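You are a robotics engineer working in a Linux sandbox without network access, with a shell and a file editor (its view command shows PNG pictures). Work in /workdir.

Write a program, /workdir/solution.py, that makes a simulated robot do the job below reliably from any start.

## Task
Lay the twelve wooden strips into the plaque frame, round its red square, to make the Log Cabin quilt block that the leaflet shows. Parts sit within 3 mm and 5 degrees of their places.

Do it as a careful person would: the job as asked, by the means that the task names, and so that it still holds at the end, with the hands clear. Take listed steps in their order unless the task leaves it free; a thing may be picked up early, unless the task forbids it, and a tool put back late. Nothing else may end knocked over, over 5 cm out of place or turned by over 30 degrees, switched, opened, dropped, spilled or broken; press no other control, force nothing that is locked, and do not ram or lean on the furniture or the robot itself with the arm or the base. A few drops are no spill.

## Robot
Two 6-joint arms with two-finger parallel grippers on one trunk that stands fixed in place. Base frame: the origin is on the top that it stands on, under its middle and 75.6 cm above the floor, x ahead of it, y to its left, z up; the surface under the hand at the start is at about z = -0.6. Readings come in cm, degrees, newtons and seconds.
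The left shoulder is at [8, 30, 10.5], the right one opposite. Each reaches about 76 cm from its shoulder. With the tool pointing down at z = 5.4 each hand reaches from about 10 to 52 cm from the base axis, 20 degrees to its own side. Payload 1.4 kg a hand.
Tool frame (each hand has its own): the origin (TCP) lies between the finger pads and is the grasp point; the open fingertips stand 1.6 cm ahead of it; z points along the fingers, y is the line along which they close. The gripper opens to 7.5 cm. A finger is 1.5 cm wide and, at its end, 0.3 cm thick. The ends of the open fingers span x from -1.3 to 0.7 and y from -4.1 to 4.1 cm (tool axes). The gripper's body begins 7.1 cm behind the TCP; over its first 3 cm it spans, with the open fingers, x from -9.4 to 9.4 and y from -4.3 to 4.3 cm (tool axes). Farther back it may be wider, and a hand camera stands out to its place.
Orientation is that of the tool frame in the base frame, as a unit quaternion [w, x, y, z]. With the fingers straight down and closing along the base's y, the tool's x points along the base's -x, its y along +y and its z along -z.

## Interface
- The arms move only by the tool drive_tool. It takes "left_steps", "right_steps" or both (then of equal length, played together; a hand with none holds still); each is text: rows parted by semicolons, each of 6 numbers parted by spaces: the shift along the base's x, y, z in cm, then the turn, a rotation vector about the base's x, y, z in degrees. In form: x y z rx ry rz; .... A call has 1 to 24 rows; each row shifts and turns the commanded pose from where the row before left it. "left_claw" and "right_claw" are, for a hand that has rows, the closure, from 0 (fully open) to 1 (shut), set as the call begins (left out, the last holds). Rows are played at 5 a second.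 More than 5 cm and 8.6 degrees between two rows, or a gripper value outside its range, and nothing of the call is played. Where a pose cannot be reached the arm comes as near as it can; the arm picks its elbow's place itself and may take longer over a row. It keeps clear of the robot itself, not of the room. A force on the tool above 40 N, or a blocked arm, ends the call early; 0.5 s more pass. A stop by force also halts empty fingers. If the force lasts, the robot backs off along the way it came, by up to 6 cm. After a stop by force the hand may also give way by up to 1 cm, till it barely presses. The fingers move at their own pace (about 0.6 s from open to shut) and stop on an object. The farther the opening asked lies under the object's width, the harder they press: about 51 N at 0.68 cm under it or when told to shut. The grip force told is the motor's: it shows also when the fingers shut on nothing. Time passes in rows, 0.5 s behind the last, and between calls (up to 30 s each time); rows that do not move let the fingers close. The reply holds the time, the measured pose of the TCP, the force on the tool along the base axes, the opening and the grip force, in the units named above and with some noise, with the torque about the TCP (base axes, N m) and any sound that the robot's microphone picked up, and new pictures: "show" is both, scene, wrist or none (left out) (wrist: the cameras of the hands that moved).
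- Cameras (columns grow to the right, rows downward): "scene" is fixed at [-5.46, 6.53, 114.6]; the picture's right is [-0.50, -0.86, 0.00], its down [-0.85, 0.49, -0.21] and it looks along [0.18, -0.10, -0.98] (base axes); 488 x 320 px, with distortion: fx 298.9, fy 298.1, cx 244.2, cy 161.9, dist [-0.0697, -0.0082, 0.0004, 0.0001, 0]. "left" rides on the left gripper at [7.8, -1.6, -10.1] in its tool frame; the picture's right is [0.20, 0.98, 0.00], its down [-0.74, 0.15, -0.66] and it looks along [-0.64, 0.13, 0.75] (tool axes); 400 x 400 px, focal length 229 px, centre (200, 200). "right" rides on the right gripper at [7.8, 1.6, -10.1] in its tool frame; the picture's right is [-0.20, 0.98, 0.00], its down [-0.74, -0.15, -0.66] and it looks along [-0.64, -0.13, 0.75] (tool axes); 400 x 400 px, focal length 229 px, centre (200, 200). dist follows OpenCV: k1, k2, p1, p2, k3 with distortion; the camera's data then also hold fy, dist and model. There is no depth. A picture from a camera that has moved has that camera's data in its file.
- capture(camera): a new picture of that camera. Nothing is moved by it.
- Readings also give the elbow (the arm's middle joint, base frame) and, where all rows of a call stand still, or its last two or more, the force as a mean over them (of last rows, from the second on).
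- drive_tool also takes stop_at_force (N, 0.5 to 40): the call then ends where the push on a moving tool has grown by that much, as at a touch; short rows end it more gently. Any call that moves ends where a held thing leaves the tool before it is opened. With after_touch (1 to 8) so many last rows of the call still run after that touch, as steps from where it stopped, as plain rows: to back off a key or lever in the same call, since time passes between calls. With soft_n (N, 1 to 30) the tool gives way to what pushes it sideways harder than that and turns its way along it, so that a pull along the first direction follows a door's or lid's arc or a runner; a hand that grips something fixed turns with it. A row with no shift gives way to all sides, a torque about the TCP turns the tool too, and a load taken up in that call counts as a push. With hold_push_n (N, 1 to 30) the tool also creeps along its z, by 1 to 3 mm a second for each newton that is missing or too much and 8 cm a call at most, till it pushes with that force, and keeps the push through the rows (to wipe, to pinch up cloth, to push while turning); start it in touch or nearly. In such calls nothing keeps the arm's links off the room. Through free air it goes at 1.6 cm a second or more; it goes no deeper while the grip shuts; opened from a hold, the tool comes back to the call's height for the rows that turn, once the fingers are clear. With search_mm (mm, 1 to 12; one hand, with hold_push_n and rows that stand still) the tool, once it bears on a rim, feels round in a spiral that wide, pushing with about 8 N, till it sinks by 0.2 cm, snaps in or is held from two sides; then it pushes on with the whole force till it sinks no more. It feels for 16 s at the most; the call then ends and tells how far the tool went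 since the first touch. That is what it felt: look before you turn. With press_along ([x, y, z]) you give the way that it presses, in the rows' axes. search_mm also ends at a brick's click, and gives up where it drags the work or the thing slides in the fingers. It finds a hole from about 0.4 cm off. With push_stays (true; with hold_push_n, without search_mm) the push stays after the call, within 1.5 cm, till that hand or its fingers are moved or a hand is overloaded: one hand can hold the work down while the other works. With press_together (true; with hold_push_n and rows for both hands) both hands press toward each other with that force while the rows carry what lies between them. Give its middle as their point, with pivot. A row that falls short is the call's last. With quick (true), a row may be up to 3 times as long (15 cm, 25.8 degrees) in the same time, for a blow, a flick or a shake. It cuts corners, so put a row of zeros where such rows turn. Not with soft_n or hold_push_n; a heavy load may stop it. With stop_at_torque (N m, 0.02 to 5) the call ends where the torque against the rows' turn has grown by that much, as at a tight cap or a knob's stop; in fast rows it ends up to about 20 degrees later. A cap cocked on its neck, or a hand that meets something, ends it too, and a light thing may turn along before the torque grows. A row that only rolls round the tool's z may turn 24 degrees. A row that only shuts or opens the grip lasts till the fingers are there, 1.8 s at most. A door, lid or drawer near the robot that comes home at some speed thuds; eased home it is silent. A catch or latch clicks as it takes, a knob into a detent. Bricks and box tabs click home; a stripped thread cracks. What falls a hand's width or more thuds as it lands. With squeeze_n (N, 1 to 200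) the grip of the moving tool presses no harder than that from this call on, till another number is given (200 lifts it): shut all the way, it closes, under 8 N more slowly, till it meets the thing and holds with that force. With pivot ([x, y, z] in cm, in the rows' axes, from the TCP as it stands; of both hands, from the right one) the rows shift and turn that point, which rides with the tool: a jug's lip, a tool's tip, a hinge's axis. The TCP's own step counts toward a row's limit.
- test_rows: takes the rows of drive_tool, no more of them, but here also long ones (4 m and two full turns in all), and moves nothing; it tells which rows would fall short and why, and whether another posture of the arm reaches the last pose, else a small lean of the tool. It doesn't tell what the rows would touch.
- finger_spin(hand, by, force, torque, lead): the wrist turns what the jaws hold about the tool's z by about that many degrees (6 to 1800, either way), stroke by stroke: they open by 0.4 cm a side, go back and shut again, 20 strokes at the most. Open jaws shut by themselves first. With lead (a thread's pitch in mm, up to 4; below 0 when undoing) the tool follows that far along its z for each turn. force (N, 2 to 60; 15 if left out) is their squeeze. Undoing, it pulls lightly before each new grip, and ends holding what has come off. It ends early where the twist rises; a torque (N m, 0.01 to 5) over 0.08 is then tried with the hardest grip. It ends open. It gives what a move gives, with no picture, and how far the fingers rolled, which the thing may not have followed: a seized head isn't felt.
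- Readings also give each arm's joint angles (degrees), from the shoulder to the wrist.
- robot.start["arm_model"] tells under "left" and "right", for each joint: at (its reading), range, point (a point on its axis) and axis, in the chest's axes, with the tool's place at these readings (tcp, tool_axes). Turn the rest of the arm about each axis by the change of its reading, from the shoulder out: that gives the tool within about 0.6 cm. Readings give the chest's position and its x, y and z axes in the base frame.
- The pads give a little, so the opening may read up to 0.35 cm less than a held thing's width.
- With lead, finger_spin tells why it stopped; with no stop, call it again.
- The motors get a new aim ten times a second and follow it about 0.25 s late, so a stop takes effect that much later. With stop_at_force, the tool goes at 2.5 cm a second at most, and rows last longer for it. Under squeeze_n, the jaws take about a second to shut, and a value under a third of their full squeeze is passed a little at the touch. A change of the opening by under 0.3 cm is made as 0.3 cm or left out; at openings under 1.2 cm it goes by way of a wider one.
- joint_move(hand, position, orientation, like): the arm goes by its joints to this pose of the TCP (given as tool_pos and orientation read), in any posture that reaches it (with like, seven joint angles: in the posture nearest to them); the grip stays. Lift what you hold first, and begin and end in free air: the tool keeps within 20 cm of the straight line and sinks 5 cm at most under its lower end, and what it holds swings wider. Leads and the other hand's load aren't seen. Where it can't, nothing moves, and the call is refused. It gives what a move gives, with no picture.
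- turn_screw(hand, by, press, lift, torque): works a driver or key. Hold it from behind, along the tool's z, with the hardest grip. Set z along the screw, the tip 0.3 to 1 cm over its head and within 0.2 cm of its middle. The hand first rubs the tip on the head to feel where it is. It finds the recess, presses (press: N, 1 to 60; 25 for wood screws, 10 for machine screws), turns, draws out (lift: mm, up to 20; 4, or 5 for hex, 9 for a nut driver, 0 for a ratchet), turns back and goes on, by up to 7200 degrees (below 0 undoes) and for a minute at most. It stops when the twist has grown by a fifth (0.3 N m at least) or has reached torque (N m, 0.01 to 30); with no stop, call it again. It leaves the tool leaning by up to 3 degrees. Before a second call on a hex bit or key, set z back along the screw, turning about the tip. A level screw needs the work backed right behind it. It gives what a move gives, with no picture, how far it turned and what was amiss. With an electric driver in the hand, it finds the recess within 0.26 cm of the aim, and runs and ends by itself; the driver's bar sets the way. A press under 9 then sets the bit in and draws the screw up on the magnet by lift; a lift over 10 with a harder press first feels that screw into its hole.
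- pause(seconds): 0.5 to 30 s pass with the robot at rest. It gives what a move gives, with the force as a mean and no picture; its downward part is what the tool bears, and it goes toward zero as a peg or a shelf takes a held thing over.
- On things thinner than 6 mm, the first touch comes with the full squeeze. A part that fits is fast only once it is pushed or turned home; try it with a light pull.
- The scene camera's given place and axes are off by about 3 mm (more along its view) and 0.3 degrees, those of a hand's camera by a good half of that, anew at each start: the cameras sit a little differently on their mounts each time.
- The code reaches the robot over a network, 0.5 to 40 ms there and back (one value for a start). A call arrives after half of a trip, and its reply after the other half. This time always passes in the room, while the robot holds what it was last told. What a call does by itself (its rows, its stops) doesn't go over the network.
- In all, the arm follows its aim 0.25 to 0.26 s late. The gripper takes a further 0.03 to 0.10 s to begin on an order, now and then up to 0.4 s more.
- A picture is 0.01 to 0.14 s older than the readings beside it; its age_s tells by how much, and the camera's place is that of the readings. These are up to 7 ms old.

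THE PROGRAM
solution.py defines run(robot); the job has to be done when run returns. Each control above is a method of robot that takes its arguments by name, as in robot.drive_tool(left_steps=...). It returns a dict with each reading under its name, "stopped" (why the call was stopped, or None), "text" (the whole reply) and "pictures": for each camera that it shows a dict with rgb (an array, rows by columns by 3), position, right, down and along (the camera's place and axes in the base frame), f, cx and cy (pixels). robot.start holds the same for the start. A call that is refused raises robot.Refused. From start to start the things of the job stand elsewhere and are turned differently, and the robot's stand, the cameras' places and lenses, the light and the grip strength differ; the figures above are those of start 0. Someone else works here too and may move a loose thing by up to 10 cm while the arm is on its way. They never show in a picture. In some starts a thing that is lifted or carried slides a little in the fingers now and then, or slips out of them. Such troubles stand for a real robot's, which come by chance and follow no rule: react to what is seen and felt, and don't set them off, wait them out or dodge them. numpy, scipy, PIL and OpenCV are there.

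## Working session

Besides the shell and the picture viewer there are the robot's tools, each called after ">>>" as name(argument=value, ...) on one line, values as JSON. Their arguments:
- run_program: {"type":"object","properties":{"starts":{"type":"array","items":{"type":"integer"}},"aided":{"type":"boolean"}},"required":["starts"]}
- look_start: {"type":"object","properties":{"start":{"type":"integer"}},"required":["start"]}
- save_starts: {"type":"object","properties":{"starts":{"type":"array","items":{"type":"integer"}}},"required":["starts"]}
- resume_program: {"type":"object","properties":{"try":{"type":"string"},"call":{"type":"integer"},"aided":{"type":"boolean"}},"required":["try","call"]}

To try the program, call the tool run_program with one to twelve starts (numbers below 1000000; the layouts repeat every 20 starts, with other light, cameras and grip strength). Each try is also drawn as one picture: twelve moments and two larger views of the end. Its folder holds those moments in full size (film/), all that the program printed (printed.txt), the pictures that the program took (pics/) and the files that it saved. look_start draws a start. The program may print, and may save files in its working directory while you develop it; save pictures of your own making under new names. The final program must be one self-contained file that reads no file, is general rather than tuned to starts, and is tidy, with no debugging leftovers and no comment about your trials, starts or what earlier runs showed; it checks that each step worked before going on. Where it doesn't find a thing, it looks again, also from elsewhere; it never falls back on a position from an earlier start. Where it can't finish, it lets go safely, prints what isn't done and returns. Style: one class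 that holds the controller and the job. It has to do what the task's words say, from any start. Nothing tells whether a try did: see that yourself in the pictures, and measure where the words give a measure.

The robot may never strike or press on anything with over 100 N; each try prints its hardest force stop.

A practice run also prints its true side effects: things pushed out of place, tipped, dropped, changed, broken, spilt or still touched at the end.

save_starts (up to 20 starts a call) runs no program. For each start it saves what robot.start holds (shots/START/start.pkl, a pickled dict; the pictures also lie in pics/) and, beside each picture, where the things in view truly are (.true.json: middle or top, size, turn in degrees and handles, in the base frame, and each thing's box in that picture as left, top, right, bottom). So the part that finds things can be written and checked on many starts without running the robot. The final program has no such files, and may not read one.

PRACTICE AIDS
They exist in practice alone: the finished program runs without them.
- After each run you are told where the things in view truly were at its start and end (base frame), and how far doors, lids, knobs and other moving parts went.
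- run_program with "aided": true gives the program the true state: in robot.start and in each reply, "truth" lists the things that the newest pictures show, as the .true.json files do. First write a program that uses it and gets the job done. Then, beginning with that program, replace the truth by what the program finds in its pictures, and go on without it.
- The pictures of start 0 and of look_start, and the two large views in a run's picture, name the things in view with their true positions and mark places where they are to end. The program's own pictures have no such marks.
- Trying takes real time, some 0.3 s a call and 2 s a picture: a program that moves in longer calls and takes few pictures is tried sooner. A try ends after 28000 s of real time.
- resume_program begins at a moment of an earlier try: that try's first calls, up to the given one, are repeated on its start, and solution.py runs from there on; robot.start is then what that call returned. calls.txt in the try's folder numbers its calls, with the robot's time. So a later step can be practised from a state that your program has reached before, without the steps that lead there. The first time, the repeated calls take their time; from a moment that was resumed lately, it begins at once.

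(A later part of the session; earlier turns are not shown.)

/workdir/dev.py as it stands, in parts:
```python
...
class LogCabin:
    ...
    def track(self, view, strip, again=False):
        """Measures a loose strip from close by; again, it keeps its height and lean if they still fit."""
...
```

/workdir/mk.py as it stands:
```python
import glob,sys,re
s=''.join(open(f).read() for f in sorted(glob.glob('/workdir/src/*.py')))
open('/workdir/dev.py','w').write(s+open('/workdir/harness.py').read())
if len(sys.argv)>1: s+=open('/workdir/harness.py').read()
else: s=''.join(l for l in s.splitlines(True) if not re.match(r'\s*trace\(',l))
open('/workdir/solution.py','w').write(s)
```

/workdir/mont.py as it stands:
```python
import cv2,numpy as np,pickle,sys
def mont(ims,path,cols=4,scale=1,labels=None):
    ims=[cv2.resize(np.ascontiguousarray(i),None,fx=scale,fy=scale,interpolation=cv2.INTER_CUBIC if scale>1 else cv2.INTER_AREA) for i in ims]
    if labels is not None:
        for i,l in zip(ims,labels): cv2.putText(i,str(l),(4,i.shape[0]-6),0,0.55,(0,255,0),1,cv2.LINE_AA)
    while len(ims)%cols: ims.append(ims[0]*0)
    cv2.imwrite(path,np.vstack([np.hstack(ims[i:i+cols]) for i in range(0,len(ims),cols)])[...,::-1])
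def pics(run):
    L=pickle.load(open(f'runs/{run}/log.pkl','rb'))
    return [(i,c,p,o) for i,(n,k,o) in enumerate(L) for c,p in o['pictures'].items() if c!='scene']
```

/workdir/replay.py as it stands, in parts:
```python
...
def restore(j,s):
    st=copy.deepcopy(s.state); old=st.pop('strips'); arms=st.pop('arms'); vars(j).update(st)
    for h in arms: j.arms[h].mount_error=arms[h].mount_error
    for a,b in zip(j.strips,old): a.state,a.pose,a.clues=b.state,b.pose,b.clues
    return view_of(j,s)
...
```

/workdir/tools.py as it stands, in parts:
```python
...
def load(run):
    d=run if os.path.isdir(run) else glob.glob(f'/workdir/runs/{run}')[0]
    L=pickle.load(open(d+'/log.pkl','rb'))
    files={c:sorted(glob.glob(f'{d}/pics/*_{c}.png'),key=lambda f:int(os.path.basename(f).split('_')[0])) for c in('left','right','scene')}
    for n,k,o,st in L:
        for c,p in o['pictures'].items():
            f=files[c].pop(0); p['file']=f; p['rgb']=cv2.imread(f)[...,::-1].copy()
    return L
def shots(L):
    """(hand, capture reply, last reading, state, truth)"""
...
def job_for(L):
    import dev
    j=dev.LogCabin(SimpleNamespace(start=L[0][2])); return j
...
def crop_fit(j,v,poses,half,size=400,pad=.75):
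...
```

View /workdir/v/a.png

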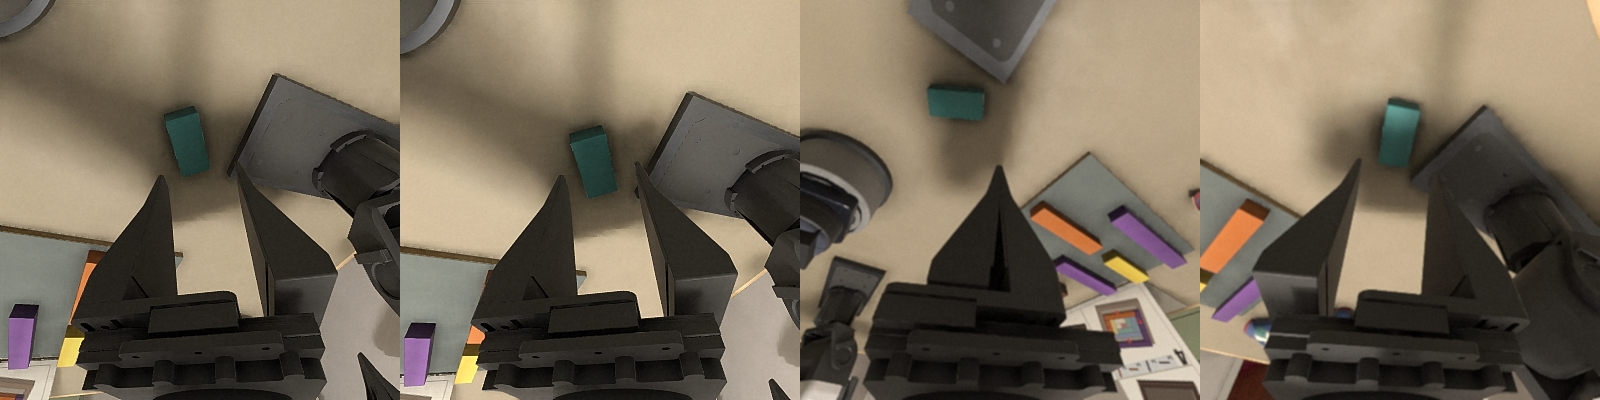

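```bash
cd /workdir && python3 - <<'E'
from tools import *; from replay import restore; import dev
L=load('021_start340'); S=shots(L); j=job_for(L)
for i in range(194,199): print(i,[(t['centre'],t['yaw'],t['tilt']) for t in L[i][2]['truth'] if t['name']=='short teal strip'])
ims=[]
for i in (65,66,67,68,69):
    v=restore(j,S[i]); s=j.strips[2]; j.track(v,s,again=i in(67,69)); ims.append(crop_fit(j,v,[s.pose],s.half,320))
cv2.imwrite('v/a.png',np.hstack(ims)[...,::-1])
E
grep "closed\|held.* 1 0" runs/021_start340/trace.txt | sed 's/  */ /g' | cut -c1-150 | head -12; python3 bite.py '021*'
```

```text
194 [([8.0, 14.3, -0.1], 32.0, 0)]
195 [([8.0, 14.3, -0.1], 32.0, 0)]
196 [([8.0, 14.3, -0.1], 32.0, 1)]
197 [([7.4, 15.2, -0.1], 29.0, 0)]
198 [([7.4, 15.2, -0.1], 29.0, 0)]
track short teal 0.89 0.89 80 2 [ 0.03  0.04  1.69 -3.87  4.36 -0.05] [ 8.02 14.77  1.31] 0.24 
track short teal 0.87 0.87 61 2 [-0.13  0.01 -0.17 -0.17 -0.08 -1.06] [ 7.89 14.78  1.15] 0.08 
track short teal 0.88 0.88 65 2 [-0.02 -0.01 -0.02  0.26 -0.08  0.69] [ 7.87 14.77  1.12] 0.36 
track short teal 0.93 0.93 74 2 [ 0.01 -0.03  0.27 -0.31  0.22  0.33] [ 7.88 14.74  1.39] 0.11 
track short teal 0.94 0.94 77 2 [-0.02 -0.   -0.04  0.34  0.28  0.36] [ 7.86 14.74  1.35] 0.53 
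[c122 p53] closed short cream 2.28 [ 0.07 0.06 0.25 0.42 0.21 -0.1 ] [-0.4, -1.6, 0.3]
[c124 p54] held short cream 1 0.91 0.91 38 [ 0.03 0. -0.2 0. -0.93 0.01] [0. 0. 1.75] 2.28
[c149 p60] closed long cream 2.31 [ 0.02 -0.03 -0.07 -0.43 -0.12 -0.26] [-0.3, -0.6, -0.4]
[c151 p61] held long cream 1 0.54 0.86 52 [-0.08 0.01 0.05 -0.04 0.75 0.02] [-0.1 0.01 1.68] 2.31
[c196 p69] closed short teal 2.28 [ 0.01 0.06 0.1 0.2 -0.11 -0.06] [0.4, 0.2, 1.7]
[c217 p73] closed short teal 2.31 [-0.1 0.08 0.07 0.14 0.16 -0.1 ] [-0.2, -0.3, 1.0]
[c219 p74] held short teal 1 0.25 0.42 55 [ 0.03 -0.01 0.08 0.07 -0.11 -0.07] [-0.03 -0.01 1.96] 2.31
[c222 p75] held short teal 1 0.31 0.48 55 [-0.01 -0.02 0.11 0.04 0.79 -0.08] [-0.06 -0.02 1.99] 2.31
[c238 p77] closed short teal 2.31 [ 0.01 -0.04 -0.14 -0.13 0.07 -0.08] [0.9, 0.1, 0.7]
[c240 p78] held short teal 1 0.86 0.86 53 [0.05 0.02 0. 0.01 0.12 0.06] [0.07 0.02 1.71] 2.31
[c271 p84] closed long teal 2.28 [ 0.05 0.1 -0.01 0.24 -0.08 -0.06] [0.6, 0.1, 0.1]
[c273 p85] held long teal 1 0.87 0.87 39 [-0.02 0.02 0.04 0.04 -0.01 0.04] [-0.25 0.02 1.93] 2.28
60 bite [0.43 0.52 0.65 0.72 0.81 0.89 0.93] sink [-0.2  -0.16 -0.11 -0.04 -0.01  0.11  0.31]
corr -0.5897301922388895
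0 0.55 5 fz [-0.3   0.64  1.2 ] rms [0.07 0.08 0.67] tilted 0
0.55 0.65 10 fz [0.25 0.83 1.1 ] rms [0.3  0.09 0.42] tilted 0
0.65 0.75 17 fz [-0.2  0.6  1.2] rms [0.17 0.13 1.18] tilted 0
0.75 0.85 20 fz [0.2  1.53 2.7 ] rms [0.16 0.13 1.45] tilted 0
0.85 0.95 8 fz [-0.15  1.68  2.8 ] rms [0.22 0.15 1.21] tilted 0
long blue     [0.52 0.72 0.89] fz [-0.6  -0.36] along [-0.04  0.08  0.12] []
long cream    [0.68 0.83 0.85] fz [0.2  0.46] along [-0.3  -0.09  0.2 ] []
long orange   [0.61 0.81 0.91] fz [1.2 2.4] along [0.08 0.11 0.51] []
long purple   [0.47 0.85 0.93] fz [-0.3   0.14] along [-0.03  0.01  0.03] []
long teal     [0.43 0.62 0.73] fz [-0.2   1.16] along [-0.05  0.06  0.08] []
long yellow   [0.63 0.65 0.84] fz [-0.1  -0.04] along [-0.21 -0.05  0.13] []
short blue    [0.52 0.68 0.76] fz [-0.4   0.12] along [-0.1  -0.04  0.08] []
short cream   [0.67 0.78 0.82] fz [0.   1.98] along [-0.25 -0.11  0.08] []
short orange  [0.56 0.63 0.79] fz [-0.6   0.26] along [-0.51 -0.31  0.  ] []
short purple  [0.6  0.66 0.89] fz [-0.2   0.38] along [0.29 0.33 0.53] []
short teal    [0.56 0.69 0.8 ] fz [0.8  1.26] along [-0.13  0.02  0.16] []
short yellow  [0.67 0.72 0.78] fz [0.4  0.92] along [-0.34 -0.15 -0.03] []
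```

View /workdir/v/a.png

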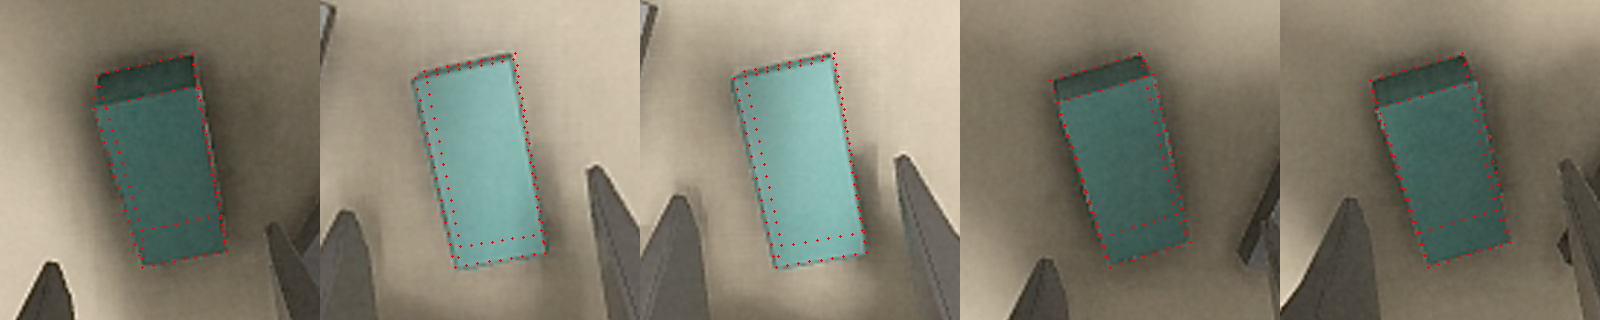

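```bash
cd /workdir && python3 mk.py && python3 -m py_compile solution.py && wc solution.py && grep -n '.\{121,\}' solution.py | head; ls
```

```text
 1392  8893 74168 solution.py
T
__pycache__
base.py
bite.py
cal1.pkl
cal1.py
cal2.py
cal3.py
cals.pkl
chaos.py
col.pkl
col.py
col2.pkl
col2.py
col3.py
colp.py
conf.py
cov.py
cov2.py
depth.pkl
depth.py
det.pkl
dev.py
ed.py
end.py
harness.py
mk.py
mkr.py
mont.py
pics
pr.py
pr2.py
probe.txt
q.py
q2.py
reach.py
rel.py
rep.pkl
replay.py
runs
sf.py
shots
solution.py
src
src_012
src_014
src_017
st.py
stands.py
start0
survey_job.txt
sv.pkl
sv.py
sv0.pkl
t1.py
t2.py
t3.py
t3b.py
t3c.py
tab.py
tools.py
v
worst.py
```

>>> run_program(starts=[512,513,514,515,516,517,518,519,520,521,522,523])

```text
start 512: the program ran to its end; ended at 713 s after 541 calls; force stops 0; side effects: none; picture: runs/022_start512/film.png
truly, at the start (base frame, cm): plaque frame middle [37.2, -16.2, 0.9], turned -80.0 degrees; short cream strip middle [27.6, -0.5, 0.9], turned -26.0 degrees; long cream strip middle [29.0, -40.4, 0.9], turned 6.0 degrees; short teal strip middle [21.2, 14.3, 0.9], turned 100.0 degrees; long teal strip middle [30.0, -46.7, 0.9], turned -22.0 degrees; short yellow strip middle [47.9, -32.5, 0.9], turned 6.0 degrees; long yellow strip middle [42.5, 8.2, 0.9], turned 6.0 degrees; short blue strip middle [33.6, -32.9, 0.9], turned -168.0 degrees; long blue strip middle [46.0, -38.7, 0.9], turned 6.0 degrees; short orange strip middle [28.0, 6.7, 0.9], turned 6.0 degrees; long orange strip middle [42.6, -45.3, 0.9], turned 169.0 degrees; short purple strip middle [40.7, 2.0, 0.9], turned 6.0 degrees; long purple strip middle [38.3, 13.8, 0.9], turned 6.0 degrees; doll quilt middle [42.2, 31.2, 1.3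], its own corners [[39.2, 34.5, -0.7], [34.1, 20.7, 0.5], [49.0, 23.0, -0.7], [42.7, 40.2, -0.3]], 28% lying open; second strip board middle [39.4, -39.4, -0.4], turned -84.0 degrees; first strip board middle [34.7, 7.4, -0.4], turned -84.0 degrees
truly, at the end (base frame, cm): plaque frame middle [37.2, -16.6, 0.9], turned -79.0 degrees; short cream strip middle [37.7, -18.9, 1.7], turned 11.0 degrees; long cream strip middle [35.1, -18.2, 1.7], turned 101.0 degrees; short teal strip middle [35.6, -14.4, 1.7], turned 11.0 degrees; long teal strip middle [39.6, -16.2, 1.7], turned 101.0 degrees; short yellow strip middle [38.1, -21.4, 1.7], turned 11.0 degrees; long yellow strip middle [32.7, -18.7, 1.7], turned 100.0 degrees; short blue strip middle [35.1, -12.1, 1.7], turned -169.0 degrees; long blue strip middle [42.0, -15.7, 1.7], turned 101.0 degrees; short orange strip middle [38.5, -23.8, 1.7], turned 11.0 degrees; long orange strip middle [30.3, -19.2, 1.7], turned -80.0 degrees; short purple strip middle [34.6, -9.6, 1.7], turned 10.0 degrees; long purple strip middle [44.4, -15.3, 1.7], turned -79.0 degrees; second strip board middle [39.4, -39.4, -0.4], turned -84.0 degrees; doll quilt middle [42.2, 31.2, 1.3], its own corners [[39.2, 34.5, -0.7], [34.1, 20.7, 0.5], [49.0, 23.0, -0.7], [42.7, 40.2, -0.3]], 28% lying open; first strip board middle [34.7, 7.4, -0.4], turned -84.0 degrees
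All twelve strips are in their places.

start 513: the program ran to its end; ended at 733 s after 570 calls; force stops 0; side effects: none; picture: runs/022_start513/film.png
truly, at the start (base frame, cm): plaque frame middle [31.0, -14.0, 0.8], turned -83.0 degrees; short cream strip middle [23.7, 3.5, 0.8], turned 100.0 degrees; long cream strip middle [23.4, -39.8, 0.8], turned 3.0 degrees; short teal strip middle [8.4, 16.4, 0.0], turned -32.0 degrees; long teal strip middle [14.3, -47.8, 0.0], turned -45.0 degrees; short yellow strip middle [42.5, -32.7, 0.8], turned 3.0 degrees; long yellow strip middle [37.4, 9.5, 0.8], turned 5.0 degrees; short blue strip middle [24.5, -30.8, 0.8], turned 166.0 degrees; long blue strip middle [40.4, -38.8, 0.8], turned 3.0 degrees; short orange strip middle [22.8, 8.2, 0.8], turned 5.0 degrees; long orange strip middle [39.6, -44.9, 0.8], turned 3.0 degrees; short purple strip middle [35.5, 3.4, 0.8], turned 5.0 degrees; long purple strip middle [29.3, 14.5, 0.8], turned -164.0 degrees; doll quilt middle [37.2, 32.6, 1.2], its own corners [[34.2, 35.9, -0.8], [29.0, 22.1, 0.4], [44.0, 24.3, -0.8], [37.9, 41.5, -0.4]], 28% lying open; second strip board middle [33.7, -39.2, -0.5], turned -87.0 degrees; log cabin leaflet middle [57.0, -12.3, 12.4], turned -85.0 degrees
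truly, at the end (base frame, cm): plaque frame middle [31.0, -14.0, 0.8], turned -83.0 degrees; short cream strip middle [31.4, -16.3, 1.6], turned 97.0 degrees; long cream strip middle [28.8, -15.5, 1.6], turned 97.0 degrees; short teal strip middle [29.6, -11.7, 1.6], turned -173.0 degrees; long teal strip middle [33.5, -13.7, 1.6], turned 97.0 degrees; short yellow strip middle [31.6, -18.9, 1.6], turned 7.0 degrees; long yellow strip middle [26.4, -15.9, 1.6], turned 97.0 degrees; short blue strip middle [29.2, -9.3, 1.6], turned -173.0 degrees; long blue strip middle [35.8, -13.5, 1.6], turned 97.0 degrees; short orange strip middle [31.9, -21.3, 1.6], turned 7.0 degrees; long orange strip middle [23.9, -16.1, 1.6], turned 97.0 degrees; short purple strip middle [28.9, -6.9, 1.6], turned 7.0 degrees; long purple strip middle [38.2, -13.1, 1.6], turned -83.0 degrees; second strip board middle [33.7, -39.2, -0.5], turned -87.0 degrees; doll quilt middle [37.2, 32.6, 1.2], its own corners [[34.2, 35.9, -0.8], [29.0, 22.1, 0.4], [44.0, 24.3, -0.8], [37.9, 41.5, -0.4]], 28% lying open; first strip board middle [29.5, 8.8, -0.5], turned -85.0 degrees
All twelve strips are in their places.

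start 514: the program ran to its end; ended at 710 s after 570 calls; force stops 0; side effects: none; picture: runs/022_start514/film.png
truly, at the start (base frame, cm): plaque frame middle [31.9, -18.2, 1.5], turned -85.0 degrees; short cream strip middle [21.1, -4.0, 1.3], turned -146.0 degrees; long cream strip middle [40.0, -51.8, 1.1], turned 172.0 degrees; short teal strip middle [11.3, 12.5, 0.7], turned -147.0 degrees; long teal strip middle [23.0, -51.1, 1.4], turned 46.0 degrees; short yellow strip middle [43.5, -35.3, 1.5], turned 0.0 degrees; long yellow strip middle [42.1, 5.7, 1.5], turned 0.0 degrees; short blue strip middle [26.4, -35.4, 1.5], turned 0.0 degrees; long blue strip middle [41.0, -41.3, 1.5], turned 0.0 degrees; short orange strip middle [27.5, 5.7, 1.5], turned 0.0 degrees; long orange strip middle [39.8, -47.3, 1.5], turned 0.0 degrees; short purple strip middle [40.1, -2.6, 1.5], turned -1.0 degrees; long purple strip middle [37.9, 13.3, 1.5], turned -6.0 degrees; doll quilt middle [43.9, 28.6, 1.9], its own corners [[41.3, 32.2, -0.1], [34.9, 19.0, 1.2], [50.0, 19.8, 0.0], [45.4, 37.5, 0.4]], 28% lying open; second strip board middle [34.3, -41.3, 0.3], turned -90.0 degrees; log cabin leaflet middle [59.5, -20.3, 13.1], turned -91.0 degrees
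truly, at the end (base frame, cm): plaque frame middle [31.9, -18.2, 1.5], turned -85.0 degrees; short cream strip middle [32.1, -20.6, 2.3], turned 95.0 degrees; long cream strip middle [29.6, -19.6, 2.3], turned -85.0 degrees; short teal strip middle [30.5, -15.8, 2.3], turned -175.0 degrees; long teal strip middle [34.3, -18.0, 2.3], turned 95.0 degrees; short yellow strip middle [32.3, -23.0, 2.3], turned 4.0 degrees; long yellow strip middle [27.2, -19.8, 2.3], turned 95.0 degrees; short blue strip middle [30.3, -13.4, 2.3], turned 4.0 degrees; long blue strip middle [36.7, -17.8, 2.3], turned 95.0 degrees; short orange strip middle [32.4, -25.5, 2.3], turned 5.0 degrees; long orange strip middle [24.6, -20.0, 2.3], turned 95.0 degrees; short purple strip middle [30.1, -11.0, 2.3], turned 4.0 degrees; long purple strip middle [39.2, -17.6, 2.3], turned -86.0 degrees; second strip board middle [34.3, -41.3, 0.3], turned -90.0 degrees; doll quilt middle [43.9, 28.6, 1.9], its own corners [[41.3, 32.2, -0.1], [34.9, 19.0, 1.2], [50.0, 19.8, 0.0], [45.4, 37.5, 0.4]], 28% lying open; first strip board middle [34.2, 5.7, 0.3], turned -90.0 degrees
All twelve strips are in their places.

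start 515: the program ran to its end; ended at 672 s after 539 calls; force stops 0; side effects: none; picture: runs/022_start515/film.png
truly, at the start (base frame, cm): plaque frame middle [26.6, -21.2, 0.9], turned -91.0 degrees; short cream strip middle [15.0, -4.7, 0.5], turned 2.0 degrees; long cream strip middle [22.4, -46.1, 0.9], turned 137.0 degrees; short teal strip middle [8.9, 2.9, 0.1], turned 44.0 degrees; long teal strip middle [0.6, -48.2, 0.1], turned -3.0 degrees; short yellow strip middle [34.4, -36.5, 0.6], turned -173.0 degrees; long yellow strip middle [38.6, -0.1, 0.9], turned -3.0 degrees; short blue strip middle [20.8, -40.3, 0.9], turned -3.0 degrees; long blue strip middle [35.1, -47.0, 0.9], turned -3.0 degrees; short orange strip middle [23.9, 0.6, 0.9], turned -3.0 degrees; long orange strip middle [34.2, -58.2, 0.7], turned 128.0 degrees; short purple strip middle [33.1, -5.5, 0.9], turned 164.0 degrees; long purple strip middle [35.2, 6.0, 0.9], turned -3.0 degrees; doll quilt middle [41.6, 22.7, 1.4], its own corners [[39.1, 26.4, -0.6], [32.0, 13.5, 0.6], [47.2, 13.5, -0.6], [43.5, 31.5, -0.2]], 28% lying open; second strip board middle [28.4, -46.7, -0.3], turned -93.0 degrees; first strip board middle [30.6, 0.2, -0.3], turned -93.0 degrees
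truly, at the end (base frame, cm): plaque frame middle [26.6, -21.2, 0.9], turned -91.0 degrees; short cream strip middle [26.6, -23.6, 1.7], turned 179.0 degrees; long cream strip middle [24.2, -22.3, 1.7], turned -91.0 degrees; short teal strip middle [25.5, -18.7, 1.7], turned -1.0 degrees; long teal strip middle [29.1, -21.2, 1.7], turned -91.0 degrees; short yellow strip middle [26.5, -26.0, 1.7], turned 179.0 degrees; long yellow strip middle [21.8, -22.3, 1.7], turned 89.0 degrees; short blue strip middle [25.5, -16.3, 1.7], turned -1.0 degrees; long blue strip middle [31.5, -21.3, 1.7], turned 89.0 degrees; short orange strip middle [26.4, -28.5, 1.7], turned 179.0 degrees; long orange strip middle [19.2, -22.3, 1.7], turned -91.0 degrees; short purple strip middle [25.4, -13.8, 1.7], turned 179.0 degrees; long purple strip middle [34.0, -21.3, 1.7], turned 89.0 degrees; second strip board middle [28.4, -46.7, -0.3], turned -93.0 degrees; doll quilt middle [41.6, 22.7, 1.4], its own corners [[39.1, 26.4, -0.6], [32.0, 13.5, 0.6], [47.2, 13.5, -0.6], [43.5, 31.5, -0.2]], 28% lying open; log cabin leaflet middle [55.0, -24.4, 12.5], turned -93.0 degrees
Not done: long teal

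start 516: the program ran to its end; ended at 790 s after 612 calls; force stops 0; side effects: none; picture: runs/022_start516/film.png
truly, at the start (base frame, cm): plaque frame middle [34.0, -11.0, 1.0], turned 19.0 degrees; short cream strip middle [26.2, 5.2, 1.0], turned 170.0 degrees; long cream strip middle [32.2, -37.5, 1.0], turned -44.0 degrees; short teal strip middle [22.8, 20.7, 1.0], turned -10.0 degrees; short yellow strip middle [46.5, -26.9, 1.0], turned 5.0 degrees; long yellow strip middle [41.6, 13.9, 1.0], turned 5.0 degrees; short blue strip middle [29.5, -28.4, 1.0], turned 5.0 degrees; long blue strip middle [42.2, -32.9, 1.0], turned 169.0 degrees; short orange strip middle [27.0, 12.5, 1.0], turned 5.0 degrees; long orange strip middle [43.9, -39.1, 1.0], turned 5.0 degrees; short purple strip middle [39.7, 7.7, 1.0], turned 5.0 degrees; long purple strip middle [37.4, 19.5, 1.0], turned 5.0 degrees; doll quilt middle [41.5, 36.9, 1.4], its own corners [[38.5, 40.2, -0.6], [33.2, 26.5, 0.6], [48.2, 28.6, -0.6], [42.1, 45.8, -0.1]], 28% lying open; second strip board middle [37.9, -33.7, -0.2], turned -85.0 degrees; first strip board middle [33.7, 13.1, -0.2], turned -85.0 degrees; log cabin leaflet middle [60.8, -1.2, 12.6], turned -84.0 degrees
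truly, at the end (base frame, cm): plaque frame middle [28.4, -10.0, 1.0], turned 23.0 degrees; short cream strip middle [29.4, -12.2, 1.8], turned 113.0 degrees; long cream strip middle [26.7, -12.0, 1.8], turned 113.0 degrees; short teal strip middle [26.4, -8.2, 1.8], turned -157.0 degrees; long teal strip middle [30.7, -9.1, 1.8], turned -67.0 degrees; short yellow strip middle [30.3, -14.5, 1.8], turned 23.0 degrees; long yellow strip middle [24.4, -13.0, 1.8], turned -68.0 degrees; short blue strip middle [25.4, -6.0, 1.8], turned 23.0 degrees; long blue strip middle [32.9, -8.2, 1.8], turned -67.0 degrees; short orange strip middle [31.2, -16.9, 1.8], turned 23.0 degrees; long orange strip middle [22.1, -14.0, 1.8], turned 112.0 degrees; short purple strip middle [24.4, -3.8, 1.8], turned 23.0 degrees; long purple strip middle [35.1, -7.2, 1.8], turned -67.0 degrees; second strip board middle [37.9, -33.7, -0.2], turned -85.0 degrees; doll quilt middle [41.5, 36.9, 1.4], its own corners [[38.5, 40.2, -0.6], [33.2, 26.5, 0.6], [48.2, 28.6, -0.6], [42.1, 45.8, -0.1]], 28% lying open; first strip board middle [33.7, 13.1, -0.2], turned -85.0 degrees
All twelve strips are in their places.

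start 517: the program ran to its end; ended at 737 s after 569 calls; force stops 0; side effects: none; picture: runs/022_start517/film.png
truly, at the start (base frame, cm): plaque frame middle [29.5, -14.9, 1.3], turned 170.0 degrees; short cream strip middle [26.1, 0.5, 1.3], turned -64.0 degrees; long cream strip middle [33.1, -48.2, 0.8], turned -180.0 degrees; short teal strip middle [11.5, 13.0, 0.5], turned 116.0 degrees; long teal strip middle [24.0, -41.3, 1.3], turned 31.0 degrees; short yellow strip middle [44.4, -32.0, 1.3], turned 0.0 degrees; long yellow strip middle [43.1, 9.0, 1.3], turned 0.0 degrees; short blue strip middle [27.3, -32.1, 1.3], turned 0.0 degrees; long blue strip middle [41.9, -38.1, 1.3], turned 0.0 degrees; short orange strip middle [28.5, 8.9, 1.3], turned 0.0 degrees; long orange strip middle [40.7, -44.1, 1.3], turned 0.0 degrees; short purple strip middle [40.6, 2.9, 1.3], turned 0.0 degrees; long purple strip middle [39.4, 14.9, 1.3], turned 0.0 degrees; doll quilt middle [45.0, 31.9, 1.7], its own corners [[42.3, 35.5, -0.3], [35.9, 22.2, 0.9], [51.0, 23.0, -0.3], [46.4, 40.8, 0.1]], 28% lying open; second strip board middle [35.2, -38.1, 0.0], turned -90.0 degrees; first strip board middle [35.2, 8.9, 0.0], turned -90.0 degrees
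truly, at the end (base frame, cm): plaque frame middle [35.8, -15.9, 1.3], turned 169.0 degrees; short cream strip middle [35.3, -18.3, 2.1], turned 170.0 degrees; long cream strip middle [33.2, -16.7, 2.1], turned -101.0 degrees; short teal strip middle [35.0, -13.3, 2.1], turned -11.0 degrees; long teal strip middle [38.1, -16.4, 2.1], turned 79.0 degrees; short yellow strip middle [34.9, -20.7, 2.1], turned -11.0 degrees; long yellow strip middle [30.8, -16.3, 2.1], turned -101.0 degrees; short blue strip middle [35.4, -11.0, 2.1], turned -11.0 degrees; long blue strip middle [40.5, -16.9, 2.1], turned 79.0 degrees; short orange strip middle [34.3, -23.2, 2.1], turned -11.0 degrees; long orange strip middle [28.3, -15.8, 2.1], turned 79.0 degrees; short purple strip middle [35.8, -8.6, 2.1], turned -11.0 degrees; long purple strip middle [42.9, -17.2, 2.1], turned -101.0 degrees; second strip board middle [35.2, -38.1, 0.0], turned -90.0 degrees; doll quilt middle [45.0, 31.9, 1.7], its own corners [[42.3, 35.5, -0.3], [35.9, 22.2, 0.9], [51.0, 23.0, -0.3], [46.4, 40.8, 0.1]], 28% lying open; first strip board middle [35.2, 8.9, 0.0], turned -90.0 degrees
All twelve strips are in their places.

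start 518: the program ran to its end; ended at 808 s after 638 calls; force stops 0; side effects: none; picture: runs/022_start518/film.png
truly, at the start (base frame, cm): plaque frame middle [31.5, -15.4, 1.1], turned -84.0 degrees; short cream strip middle [26.3, 2.9, 1.1], turned 98.0 degrees; long cream strip middle [24.3, -37.8, 1.1], turned -3.0 degrees; short teal strip middle [14.2, 20.7, 0.3], turned -127.0 degrees; short yellow strip middle [44.1, -32.7, 1.1], turned -3.0 degrees; long yellow strip middle [44.8, 8.3, 1.1], turned -3.0 degrees; short blue strip middle [27.1, -32.0, 1.1], turned -3.0 degrees; long blue strip middle [37.9, -39.7, 1.1], turned -177.0 degrees; short orange strip middle [31.3, 4.8, 1.1], turned 77.0 degrees; long orange strip middle [39.9, -44.6, 1.1], turned -3.0 degrees; short purple strip middle [42.1, 2.4, 1.1], turned -3.0 degrees; long purple strip middle [41.4, 14.4, 1.1], turned -3.0 degrees; doll quilt middle [47.8, 31.1, 1.5], its own corners [[45.3, 34.8, -0.5], [38.2, 21.9, 0.7], [53.4, 21.9, -0.5], [49.6, 39.9, 0.0]], 28% lying open; second strip board middle [34.7, -38.3, -0.2], turned -93.0 degrees; first strip board middle [36.9, 8.6, -0.2], turned -93.0 degrees; log cabin leaflet middle [61.2, -16.0, 12.7], turned -93.0 degrees
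truly, at the end (base frame, cm): plaque frame middle [31.5, -15.4, 1.1], turned -84.0 degrees; short cream strip middle [31.7, -17.8, 1.9], turned 6.0 degrees; long cream strip middle [29.2, -16.9, 1.9], turned 96.0 degrees; short teal strip middle [30.1, -13.1, 1.9], turned 6.0 degrees; long teal strip middle [33.9, -15.2, 1.9], turned 96.0 degrees; short yellow strip middle [32.0, -20.3, 1.9], turned -175.0 degrees; long yellow strip middle [26.8, -17.2, 1.9], turned -84.0 degrees; short blue strip middle [29.8, -10.7, 1.9], turned 6.0 degrees; long blue strip middle [36.3, -15.0, 1.9], turned -84.0 degrees; short orange strip middle [32.2, -22.8, 1.9], turned 6.0 degrees; long orange strip middle [24.4, -17.4, 1.9], turned 96.0 degrees; short purple strip middle [29.5, -8.3, 1.9], turned 5.0 degrees; long purple strip middle [38.7, -14.7, 1.9], turned -84.0 degrees; second strip board middle [34.7, -38.3, -0.2], turned -93.0 degrees; doll quilt middle [47.8, 31.1, 1.5], its own corners [[45.3, 34.8, -0.5], [38.2, 21.9, 0.7], [53.4, 21.9, -0.5], [49.6, 39.9, 0.0]], 28% lying open; first strip board middle [36.9, 8.6, -0.2], turned -93.0 degrees
All twelve strips are in their places.

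start 519: the program ran to its end; ended at 689 s after 562 calls; force stops 0; side effects: none; picture: runs/022_start519/film.png
truly, at the start (base frame, cm): plaque frame middle [32.9, -17.8, 1.3], turned -86.0 degrees; short cream strip middle [19.8, -4.4, 1.0], turned 172.0 degrees; long cream strip middle [32.3, -43.3, 1.3], turned 175.0 degrees; short teal strip middle [17.7, 12.7, 1.0], turned -81.0 degrees; long teal strip middle [11.3, -46.0, 0.5], turned 101.0 degrees; short yellow strip middle [44.4, -35.1, 1.3], turned 4.0 degrees; long yellow strip middle [40.1, 4.9, 1.3], turned -2.0 degrees; short blue strip middle [26.1, -34.6, 1.3], turned -9.0 degrees; long blue strip middle [42.4, -41.2, 1.3], turned 4.0 degrees; short orange strip middle [25.5, 5.3, 1.3], turned -2.0 degrees; long orange strip middle [42.7, -50.8, 1.2], turned 152.0 degrees; short purple strip middle [37.5, -1.0, 1.3], turned -2.0 degrees; long purple strip middle [36.6, 11.0, 1.3], turned -2.0 degrees; doll quilt middle [40.6, 28.8, 1.7], its own corners [[37.6, 32.2, -0.3], [32.2, 18.5, 1.0], [47.2, 20.3, -0.2], [41.4, 37.7, 0.2]], 28% lying open; second strip board middle [35.7, -41.7, 0.1], turned -86.0 degrees; log cabin leaflet middle [59.4, -16.4, 12.9], turned -86.0 degrees
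truly, at the end (base frame, cm): plaque frame middle [32.9, -17.8, 1.3], turned -86.0 degrees; short cream strip middle [33.1, -20.2, 2.1], turned 94.0 degrees; long cream strip middle [30.5, -19.2, 2.1], turned -86.0 degrees; short teal strip middle [31.5, -15.5, 2.1], turned -176.0 degrees; long teal strip middle [35.3, -17.6, 2.1], turned -86.0 degrees; short yellow strip middle [33.2, -22.7, 2.1], turned 4.0 degrees; long yellow strip middle [28.1, -19.4, 2.1], turned 94.0 degrees; short blue strip middle [31.3, -13.1, 2.1], turned 4.0 degrees; long blue strip middle [37.7, -17.5, 2.1], turned 94.0 degrees; short orange strip middle [33.3, -25.2, 2.1], turned 4.0 degrees; long orange strip middle [25.6, -19.6, 2.1], turned -86.0 degrees; short purple strip middle [31.0, -10.6, 2.1], turned 4.0 degrees; long purple strip middle [40.1, -17.3, 2.1], turned 95.0 degrees; second strip board middle [35.7, -41.7, 0.1], turned -86.0 degrees; doll quilt middle [40.6, 28.8, 1.7], its own corners [[37.6, 32.2, -0.3], [32.2, 18.5, 1.0], [47.2, 20.3, -0.2], [41.4, 37.7, 0.2]], 28% lying open; first strip board middle [32.2, 5.2, 0.1], turned -92.0 degrees
All twelve strips are in their places.

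start 520: the program ran to its end; ended at 722 s after 542 calls; force stops 0; side effects: none; picture: runs/022_start520/film.png
truly, at the start (base frame, cm): plaque frame middle [23.7, -18.2, 1.0], turned -94.0 degrees; short cream strip middle [21.9, 9.0, 1.0], turned -21.0 degrees; long cream strip middle [17.4, -43.2, 1.0], turned -126.0 degrees; short teal strip middle [2.5, 9.8, 0.2], turned 32.0 degrees; long teal strip middle [-2.3, -49.2, 0.2], turned 83.0 degrees; short yellow strip middle [34.8, -33.9, 0.6], turned -171.0 degrees; long yellow strip middle [36.7, 2.7, 1.0], turned -6.0 degrees; short blue strip middle [16.9, -36.5, 1.0], turned -6.0 degrees; long blue strip middle [30.8, -43.9, 1.0], turned -6.0 degrees; short orange strip middle [22.2, 4.2, 1.0], turned -6.0 degrees; long orange strip middle [30.2, -51.7, 1.0], turned 0.0 degrees; short purple strip middle [33.7, -3.0, 1.0], turned -6.0 degrees; long purple strip middle [33.7, 9.1, 1.0], turned -6.0 degrees; doll quilt middle [40.9, 25.3, 1.4], its own corners [[38.6, 29.2, -0.6], [30.9, 16.7, 0.6], [46.0, 15.9, -0.6], [43.3, 34.0, -0.2]], 28% lying open; second strip board middle [24.2, -43.3, -0.3], turned -96.0 degrees; first strip board middle [28.8, 3.5, -0.3], turned -96.0 degrees
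truly, at the end (base frame, cm): plaque frame middle [23.7, -18.2, 1.0], turned -94.0 degrees; short cream strip middle [23.5, -20.6, 1.8], turned -94.0 degrees; long cream strip middle [21.2, -19.2, 1.8], turned -94.0 degrees; short teal strip middle [22.7, -15.7, 1.8], turned -4.0 degrees; long teal strip middle [26.1, -18.4, 1.8], turned -94.0 degrees; short yellow strip middle [23.3, -23.0, 1.8], turned 176.0 degrees; long yellow strip middle [18.7, -19.0, 1.8], turned 85.0 degrees; short blue strip middle [22.8, -13.2, 1.8], turned -4.0 degrees; long blue strip middle [28.5, -18.6, 1.8], turned 86.0 degrees; short orange strip middle [23.0, -25.5, 1.8], turned 175.0 degrees; long orange strip middle [16.2, -18.9, 1.8], turned 85.0 degrees; short purple strip middle [23.0, -10.8, 1.8], turned -5.0 degrees; long purple strip middle [31.0, -18.8, 1.8], turned 85.0 degrees; second strip board middle [24.2, -43.3, -0.3], turned -96.0 degrees; doll quilt middle [40.9, 25.3, 1.4], its own corners [[38.6, 29.2, -0.6], [30.9, 16.7, 0.6], [46.0, 15.9, -0.6], [43.3, 34.0, -0.2]], 28% lying open; log cabin leaflet middle [52.4, -20.7, 12.6], turned -94.0 degrees
All twelve strips are in their places.

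start 521: the program ran to its end; ended at 845 s after 626 calls; force stops 0; side effects: none; picture: runs/022_start521/film.png
truly, at the start (base frame, cm): plaque frame middle [24.2, -11.9, 0.8], turned -9.0 degrees; short cream strip middle [23.6, 4.2, 0.8], turned -4.0 degrees; long cream strip middle [21.7, -36.8, 0.8], turned -4.0 degrees; short teal strip middle [12.7, 17.0, 0.0], turned 116.0 degrees; long teal strip middle [10.2, -42.5, 0.0], turned 38.0 degrees; short yellow strip middle [41.6, -32.3, 0.8], turned -4.0 degrees; long yellow strip middle [43.5, 8.7, 0.8], turned -4.0 degrees; short blue strip middle [18.7, -31.6, 0.8], turned 0.0 degrees; long blue strip middle [38.7, -38.1, 0.8], turned -4.0 degrees; short orange strip middle [28.9, 9.8, 0.8], turned -4.0 degrees; long orange strip middle [37.1, -43.9, 0.8], turned -4.0 degrees; short purple strip middle [33.9, 3.0, 0.8], turned 172.0 degrees; long purple strip middle [40.3, 15.0, 0.8], turned -4.0 degrees; doll quilt middle [47.2, 31.4, 1.2], its own corners [[44.8, 35.2, -0.8], [37.4, 22.5, 0.4], [52.5, 22.1, -0.8], [49.3, 40.2, -0.3]], 28% lying open; second strip board middle [32.1, -37.5, -0.4], turned -94.0 degrees; log cabin leaflet middle [59.5, -16.2, 12.4], turned -93.0 degrees
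truly, at the end (base frame, cm): plaque frame middle [24.2, -11.9, 0.8], turned -9.0 degrees; short cream strip middle [23.8, -14.3, 1.6], turned -99.0 degrees; long cream strip middle [21.6, -12.7, 1.6], turned 81.0 degrees; short teal strip middle [23.4, -9.3, 1.6], turned -9.0 degrees; long teal strip middle [26.6, -12.3, 1.6], turned -99.0 degrees; short yellow strip middle [23.4, -16.7, 1.6], turned -9.0 degrees; long yellow strip middle [19.2, -12.3, 1.6], turned -99.0 degrees; short blue strip middle [23.8, -6.9, 1.6], turned -9.0 degrees; long blue strip middle [29.0, -12.7, 1.6], turned 81.0 degrees; short orange strip middle [23.0, -19.1, 1.6], turned 171.0 degrees; long orange strip middle [16.8, -11.9, 1.6], turned 81.0 degrees; short purple strip middle [24.1, -4.5, 1.6], turned 171.0 degrees; long purple strip middle [31.4, -13.1, 1.6], turned -99.0 degrees; second strip board middle [32.1, -37.5, -0.4], turned -94.0 degrees; doll quilt middle [47.2, 31.4, 1.2], its own corners [[44.8, 35.2, -0.8], [37.4, 22.5, 0.4], [52.5, 22.1, -0.8], [49.3, 40.2, -0.3]], 28% lying open; first strip board middle [35.6, 9.3, -0.4], turned -94.0 degrees
All twelve strips are in their places.

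start 522: the program ran to its end; ended at 739 s after 576 calls; force stops 0; side effects: none; picture: runs/022_start522/film.png
truly, at the start (base frame, cm): plaque frame middle [34.0, -15.3, 0.7], turned -84.0 degrees; short cream strip middle [29.5, 2.3, 0.7], turned -135.0 degrees; long cream strip middle [27.8, -41.8, 0.7], turned 119.0 degrees; short teal strip middle [14.1, 18.9, -0.1], turned 104.0 degrees; long teal strip middle [26.8, -49.1, 0.4], turned 126.0 degrees; short yellow strip middle [47.3, -32.5, 0.7], turned 13.0 degrees; long yellow strip middle [41.9, 8.1, 0.7], turned 7.0 degrees; short blue strip middle [35.4, -30.4, 0.2], turned -163.0 degrees; long blue strip middle [46.2, -38.9, 0.7], turned 13.0 degrees; short orange strip middle [27.4, 6.3, 0.7], turned 7.0 degrees; long orange strip middle [43.7, -50.5, 0.5], turned 46.0 degrees; short purple strip middle [40.2, 1.8, 0.7], turned 7.0 degrees; long purple strip middle [40.7, 12.9, 0.7], turned -180.0 degrees; doll quilt middle [41.0, 31.1, 1.1], its own corners [[37.9, 34.3, -0.9], [33.2, 20.4, 0.3], [48.1, 23.0, -0.9], [41.4, 40.1, -0.5]], 28% lying open; second strip board middle [39.6, -40.3, -0.6], turned -77.0 degrees; first strip board middle [34.0, 7.1, -0.6], turned -83.0 degrees
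truly, at the end (base frame, cm): plaque frame middle [34.0, -15.3, 0.7], turned -84.0 degrees; short cream strip middle [34.2, -17.7, 1.5], turned 96.0 degrees; long cream strip middle [31.7, -16.7, 1.5], turned -84.0 degrees; short teal strip middle [32.5, -13.0, 1.5], turned 6.0 degrees; long teal strip middle [36.4, -15.0, 1.5], turned -84.0 degrees; short yellow strip middle [34.5, -20.1, 1.5], turned 6.0 degrees; long yellow strip middle [29.3, -17.0, 1.5], turned 96.0 degrees; short blue strip middle [32.2, -10.6, 1.5], turned -174.0 degrees; long blue strip middle [38.8, -14.9, 1.5], turned 96.0 degrees; short orange strip middle [34.7, -22.6, 1.5], turned 6.0 degrees; long orange strip middle [26.8, -17.3, 1.5], turned 96.0 degrees; short purple strip middle [31.9, -8.1, 1.5], turned 5.0 degrees; long purple strip middle [41.2, -14.5, 1.5], turned 96.0 degrees; second strip board middle [39.6, -40.3, -0.6], turned -77.0 degrees; doll quilt middle [41.0, 31.1, 1.1], its own corners [[37.9, 34.3, -0.9], [33.2, 20.4, 0.3], [48.1, 23.0, -0.9], [41.4, 40.1, -0.5]], 28% lying open; first strip board middle [34.0, 7.1, -0.6], turned -83.0 degrees
All twelve strips are in their places.

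start 523: the program ran to its end; ended at 679 s after 544 calls; force stops 0; side effects: none; picture: runs/022_start523/film.png
truly, at the start (base frame, cm): plaque frame middle [27.0, -16.0, 1.5], turned 179.0 degrees; short cream strip middle [22.6, -0.8, 1.5], turned -102.0 degrees; long cream strip middle [18.8, -37.5, 1.5], turned -4.0 degrees; short teal strip middle [20.3, 17.7, 1.0], turned 168.0 degrees; long teal strip middle [17.8, -47.4, 1.5], turned 11.0 degrees; short yellow strip middle [38.7, -36.4, 1.5], turned -6.0 degrees; long yellow strip middle [40.7, 5.2, 1.5], turned -5.0 degrees; short blue strip middle [27.6, -34.0, 1.5], turned 133.0 degrees; long blue strip middle [35.6, -42.1, 1.5], turned -6.0 degrees; short orange strip middle [20.7, 7.1, 1.5], turned 169.0 degrees; long orange strip middle [33.8, -47.9, 1.5], turned -6.0 degrees; short purple strip middle [37.7, -0.5, 1.5], turned -5.0 degrees; long purple strip middle [37.6, 11.5, 1.5], turned -5.0 degrees; doll quilt middle [44.8, 27.9, 1.9], its own corners [[42.4, 31.7, -0.1], [34.8, 19.1, 1.1], [49.9, 18.5, -0.1], [47.0, 36.6, 0.3]], 28% lying open; log cabin leaflet middle [56.0, -19.8, 13.1], turned -95.0 degrees; second strip board middle [29.0, -41.3, 0.2], turned -96.0 degrees
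truly, at the end (base frame, cm): plaque frame middle [27.0, -16.0, 1.5], turned 179.0 degrees; short teal strip middle [25.9, -13.6, 2.3], turned -1.0 degrees; long yellow strip middle [22.1, -17.2, 2.3], turned 89.0 degrees; short blue strip middle [25.9, -11.2, 2.3], turned 179.0 degrees; long blue strip middle [31.8, -16.2, 2.3], turned 89.0 degrees; short orange strip middle [26.8, -23.4, 2.3], turned -1.0 degrees; long orange strip middle [19.6, -17.2, 2.3], turned 89.0 degrees; short purple strip middle [25.9, -8.7, 2.3], turned -2.0 degrees; long purple strip middle [34.3, -16.1, 2.3], turned 89.0 degrees; second strip board middle [29.0, -41.3, 0.2], turned -96.0 degrees; doll quilt middle [44.8, 27.9, 1.9], its own corners [[42.4, 31.7, -0.1], [34.8, 19.1, 1.1], [49.9, 18.5, -0.1], [47.0, 36.6, 0.3]], 28% lying open; log cabin leaflet middle [56.0, -19.8, 13.1], turned -95.0 degrees; first strip board middle [32.8, 6.0, 0.2], turned -95.0 degrees
All twelve strips are in their places.
```

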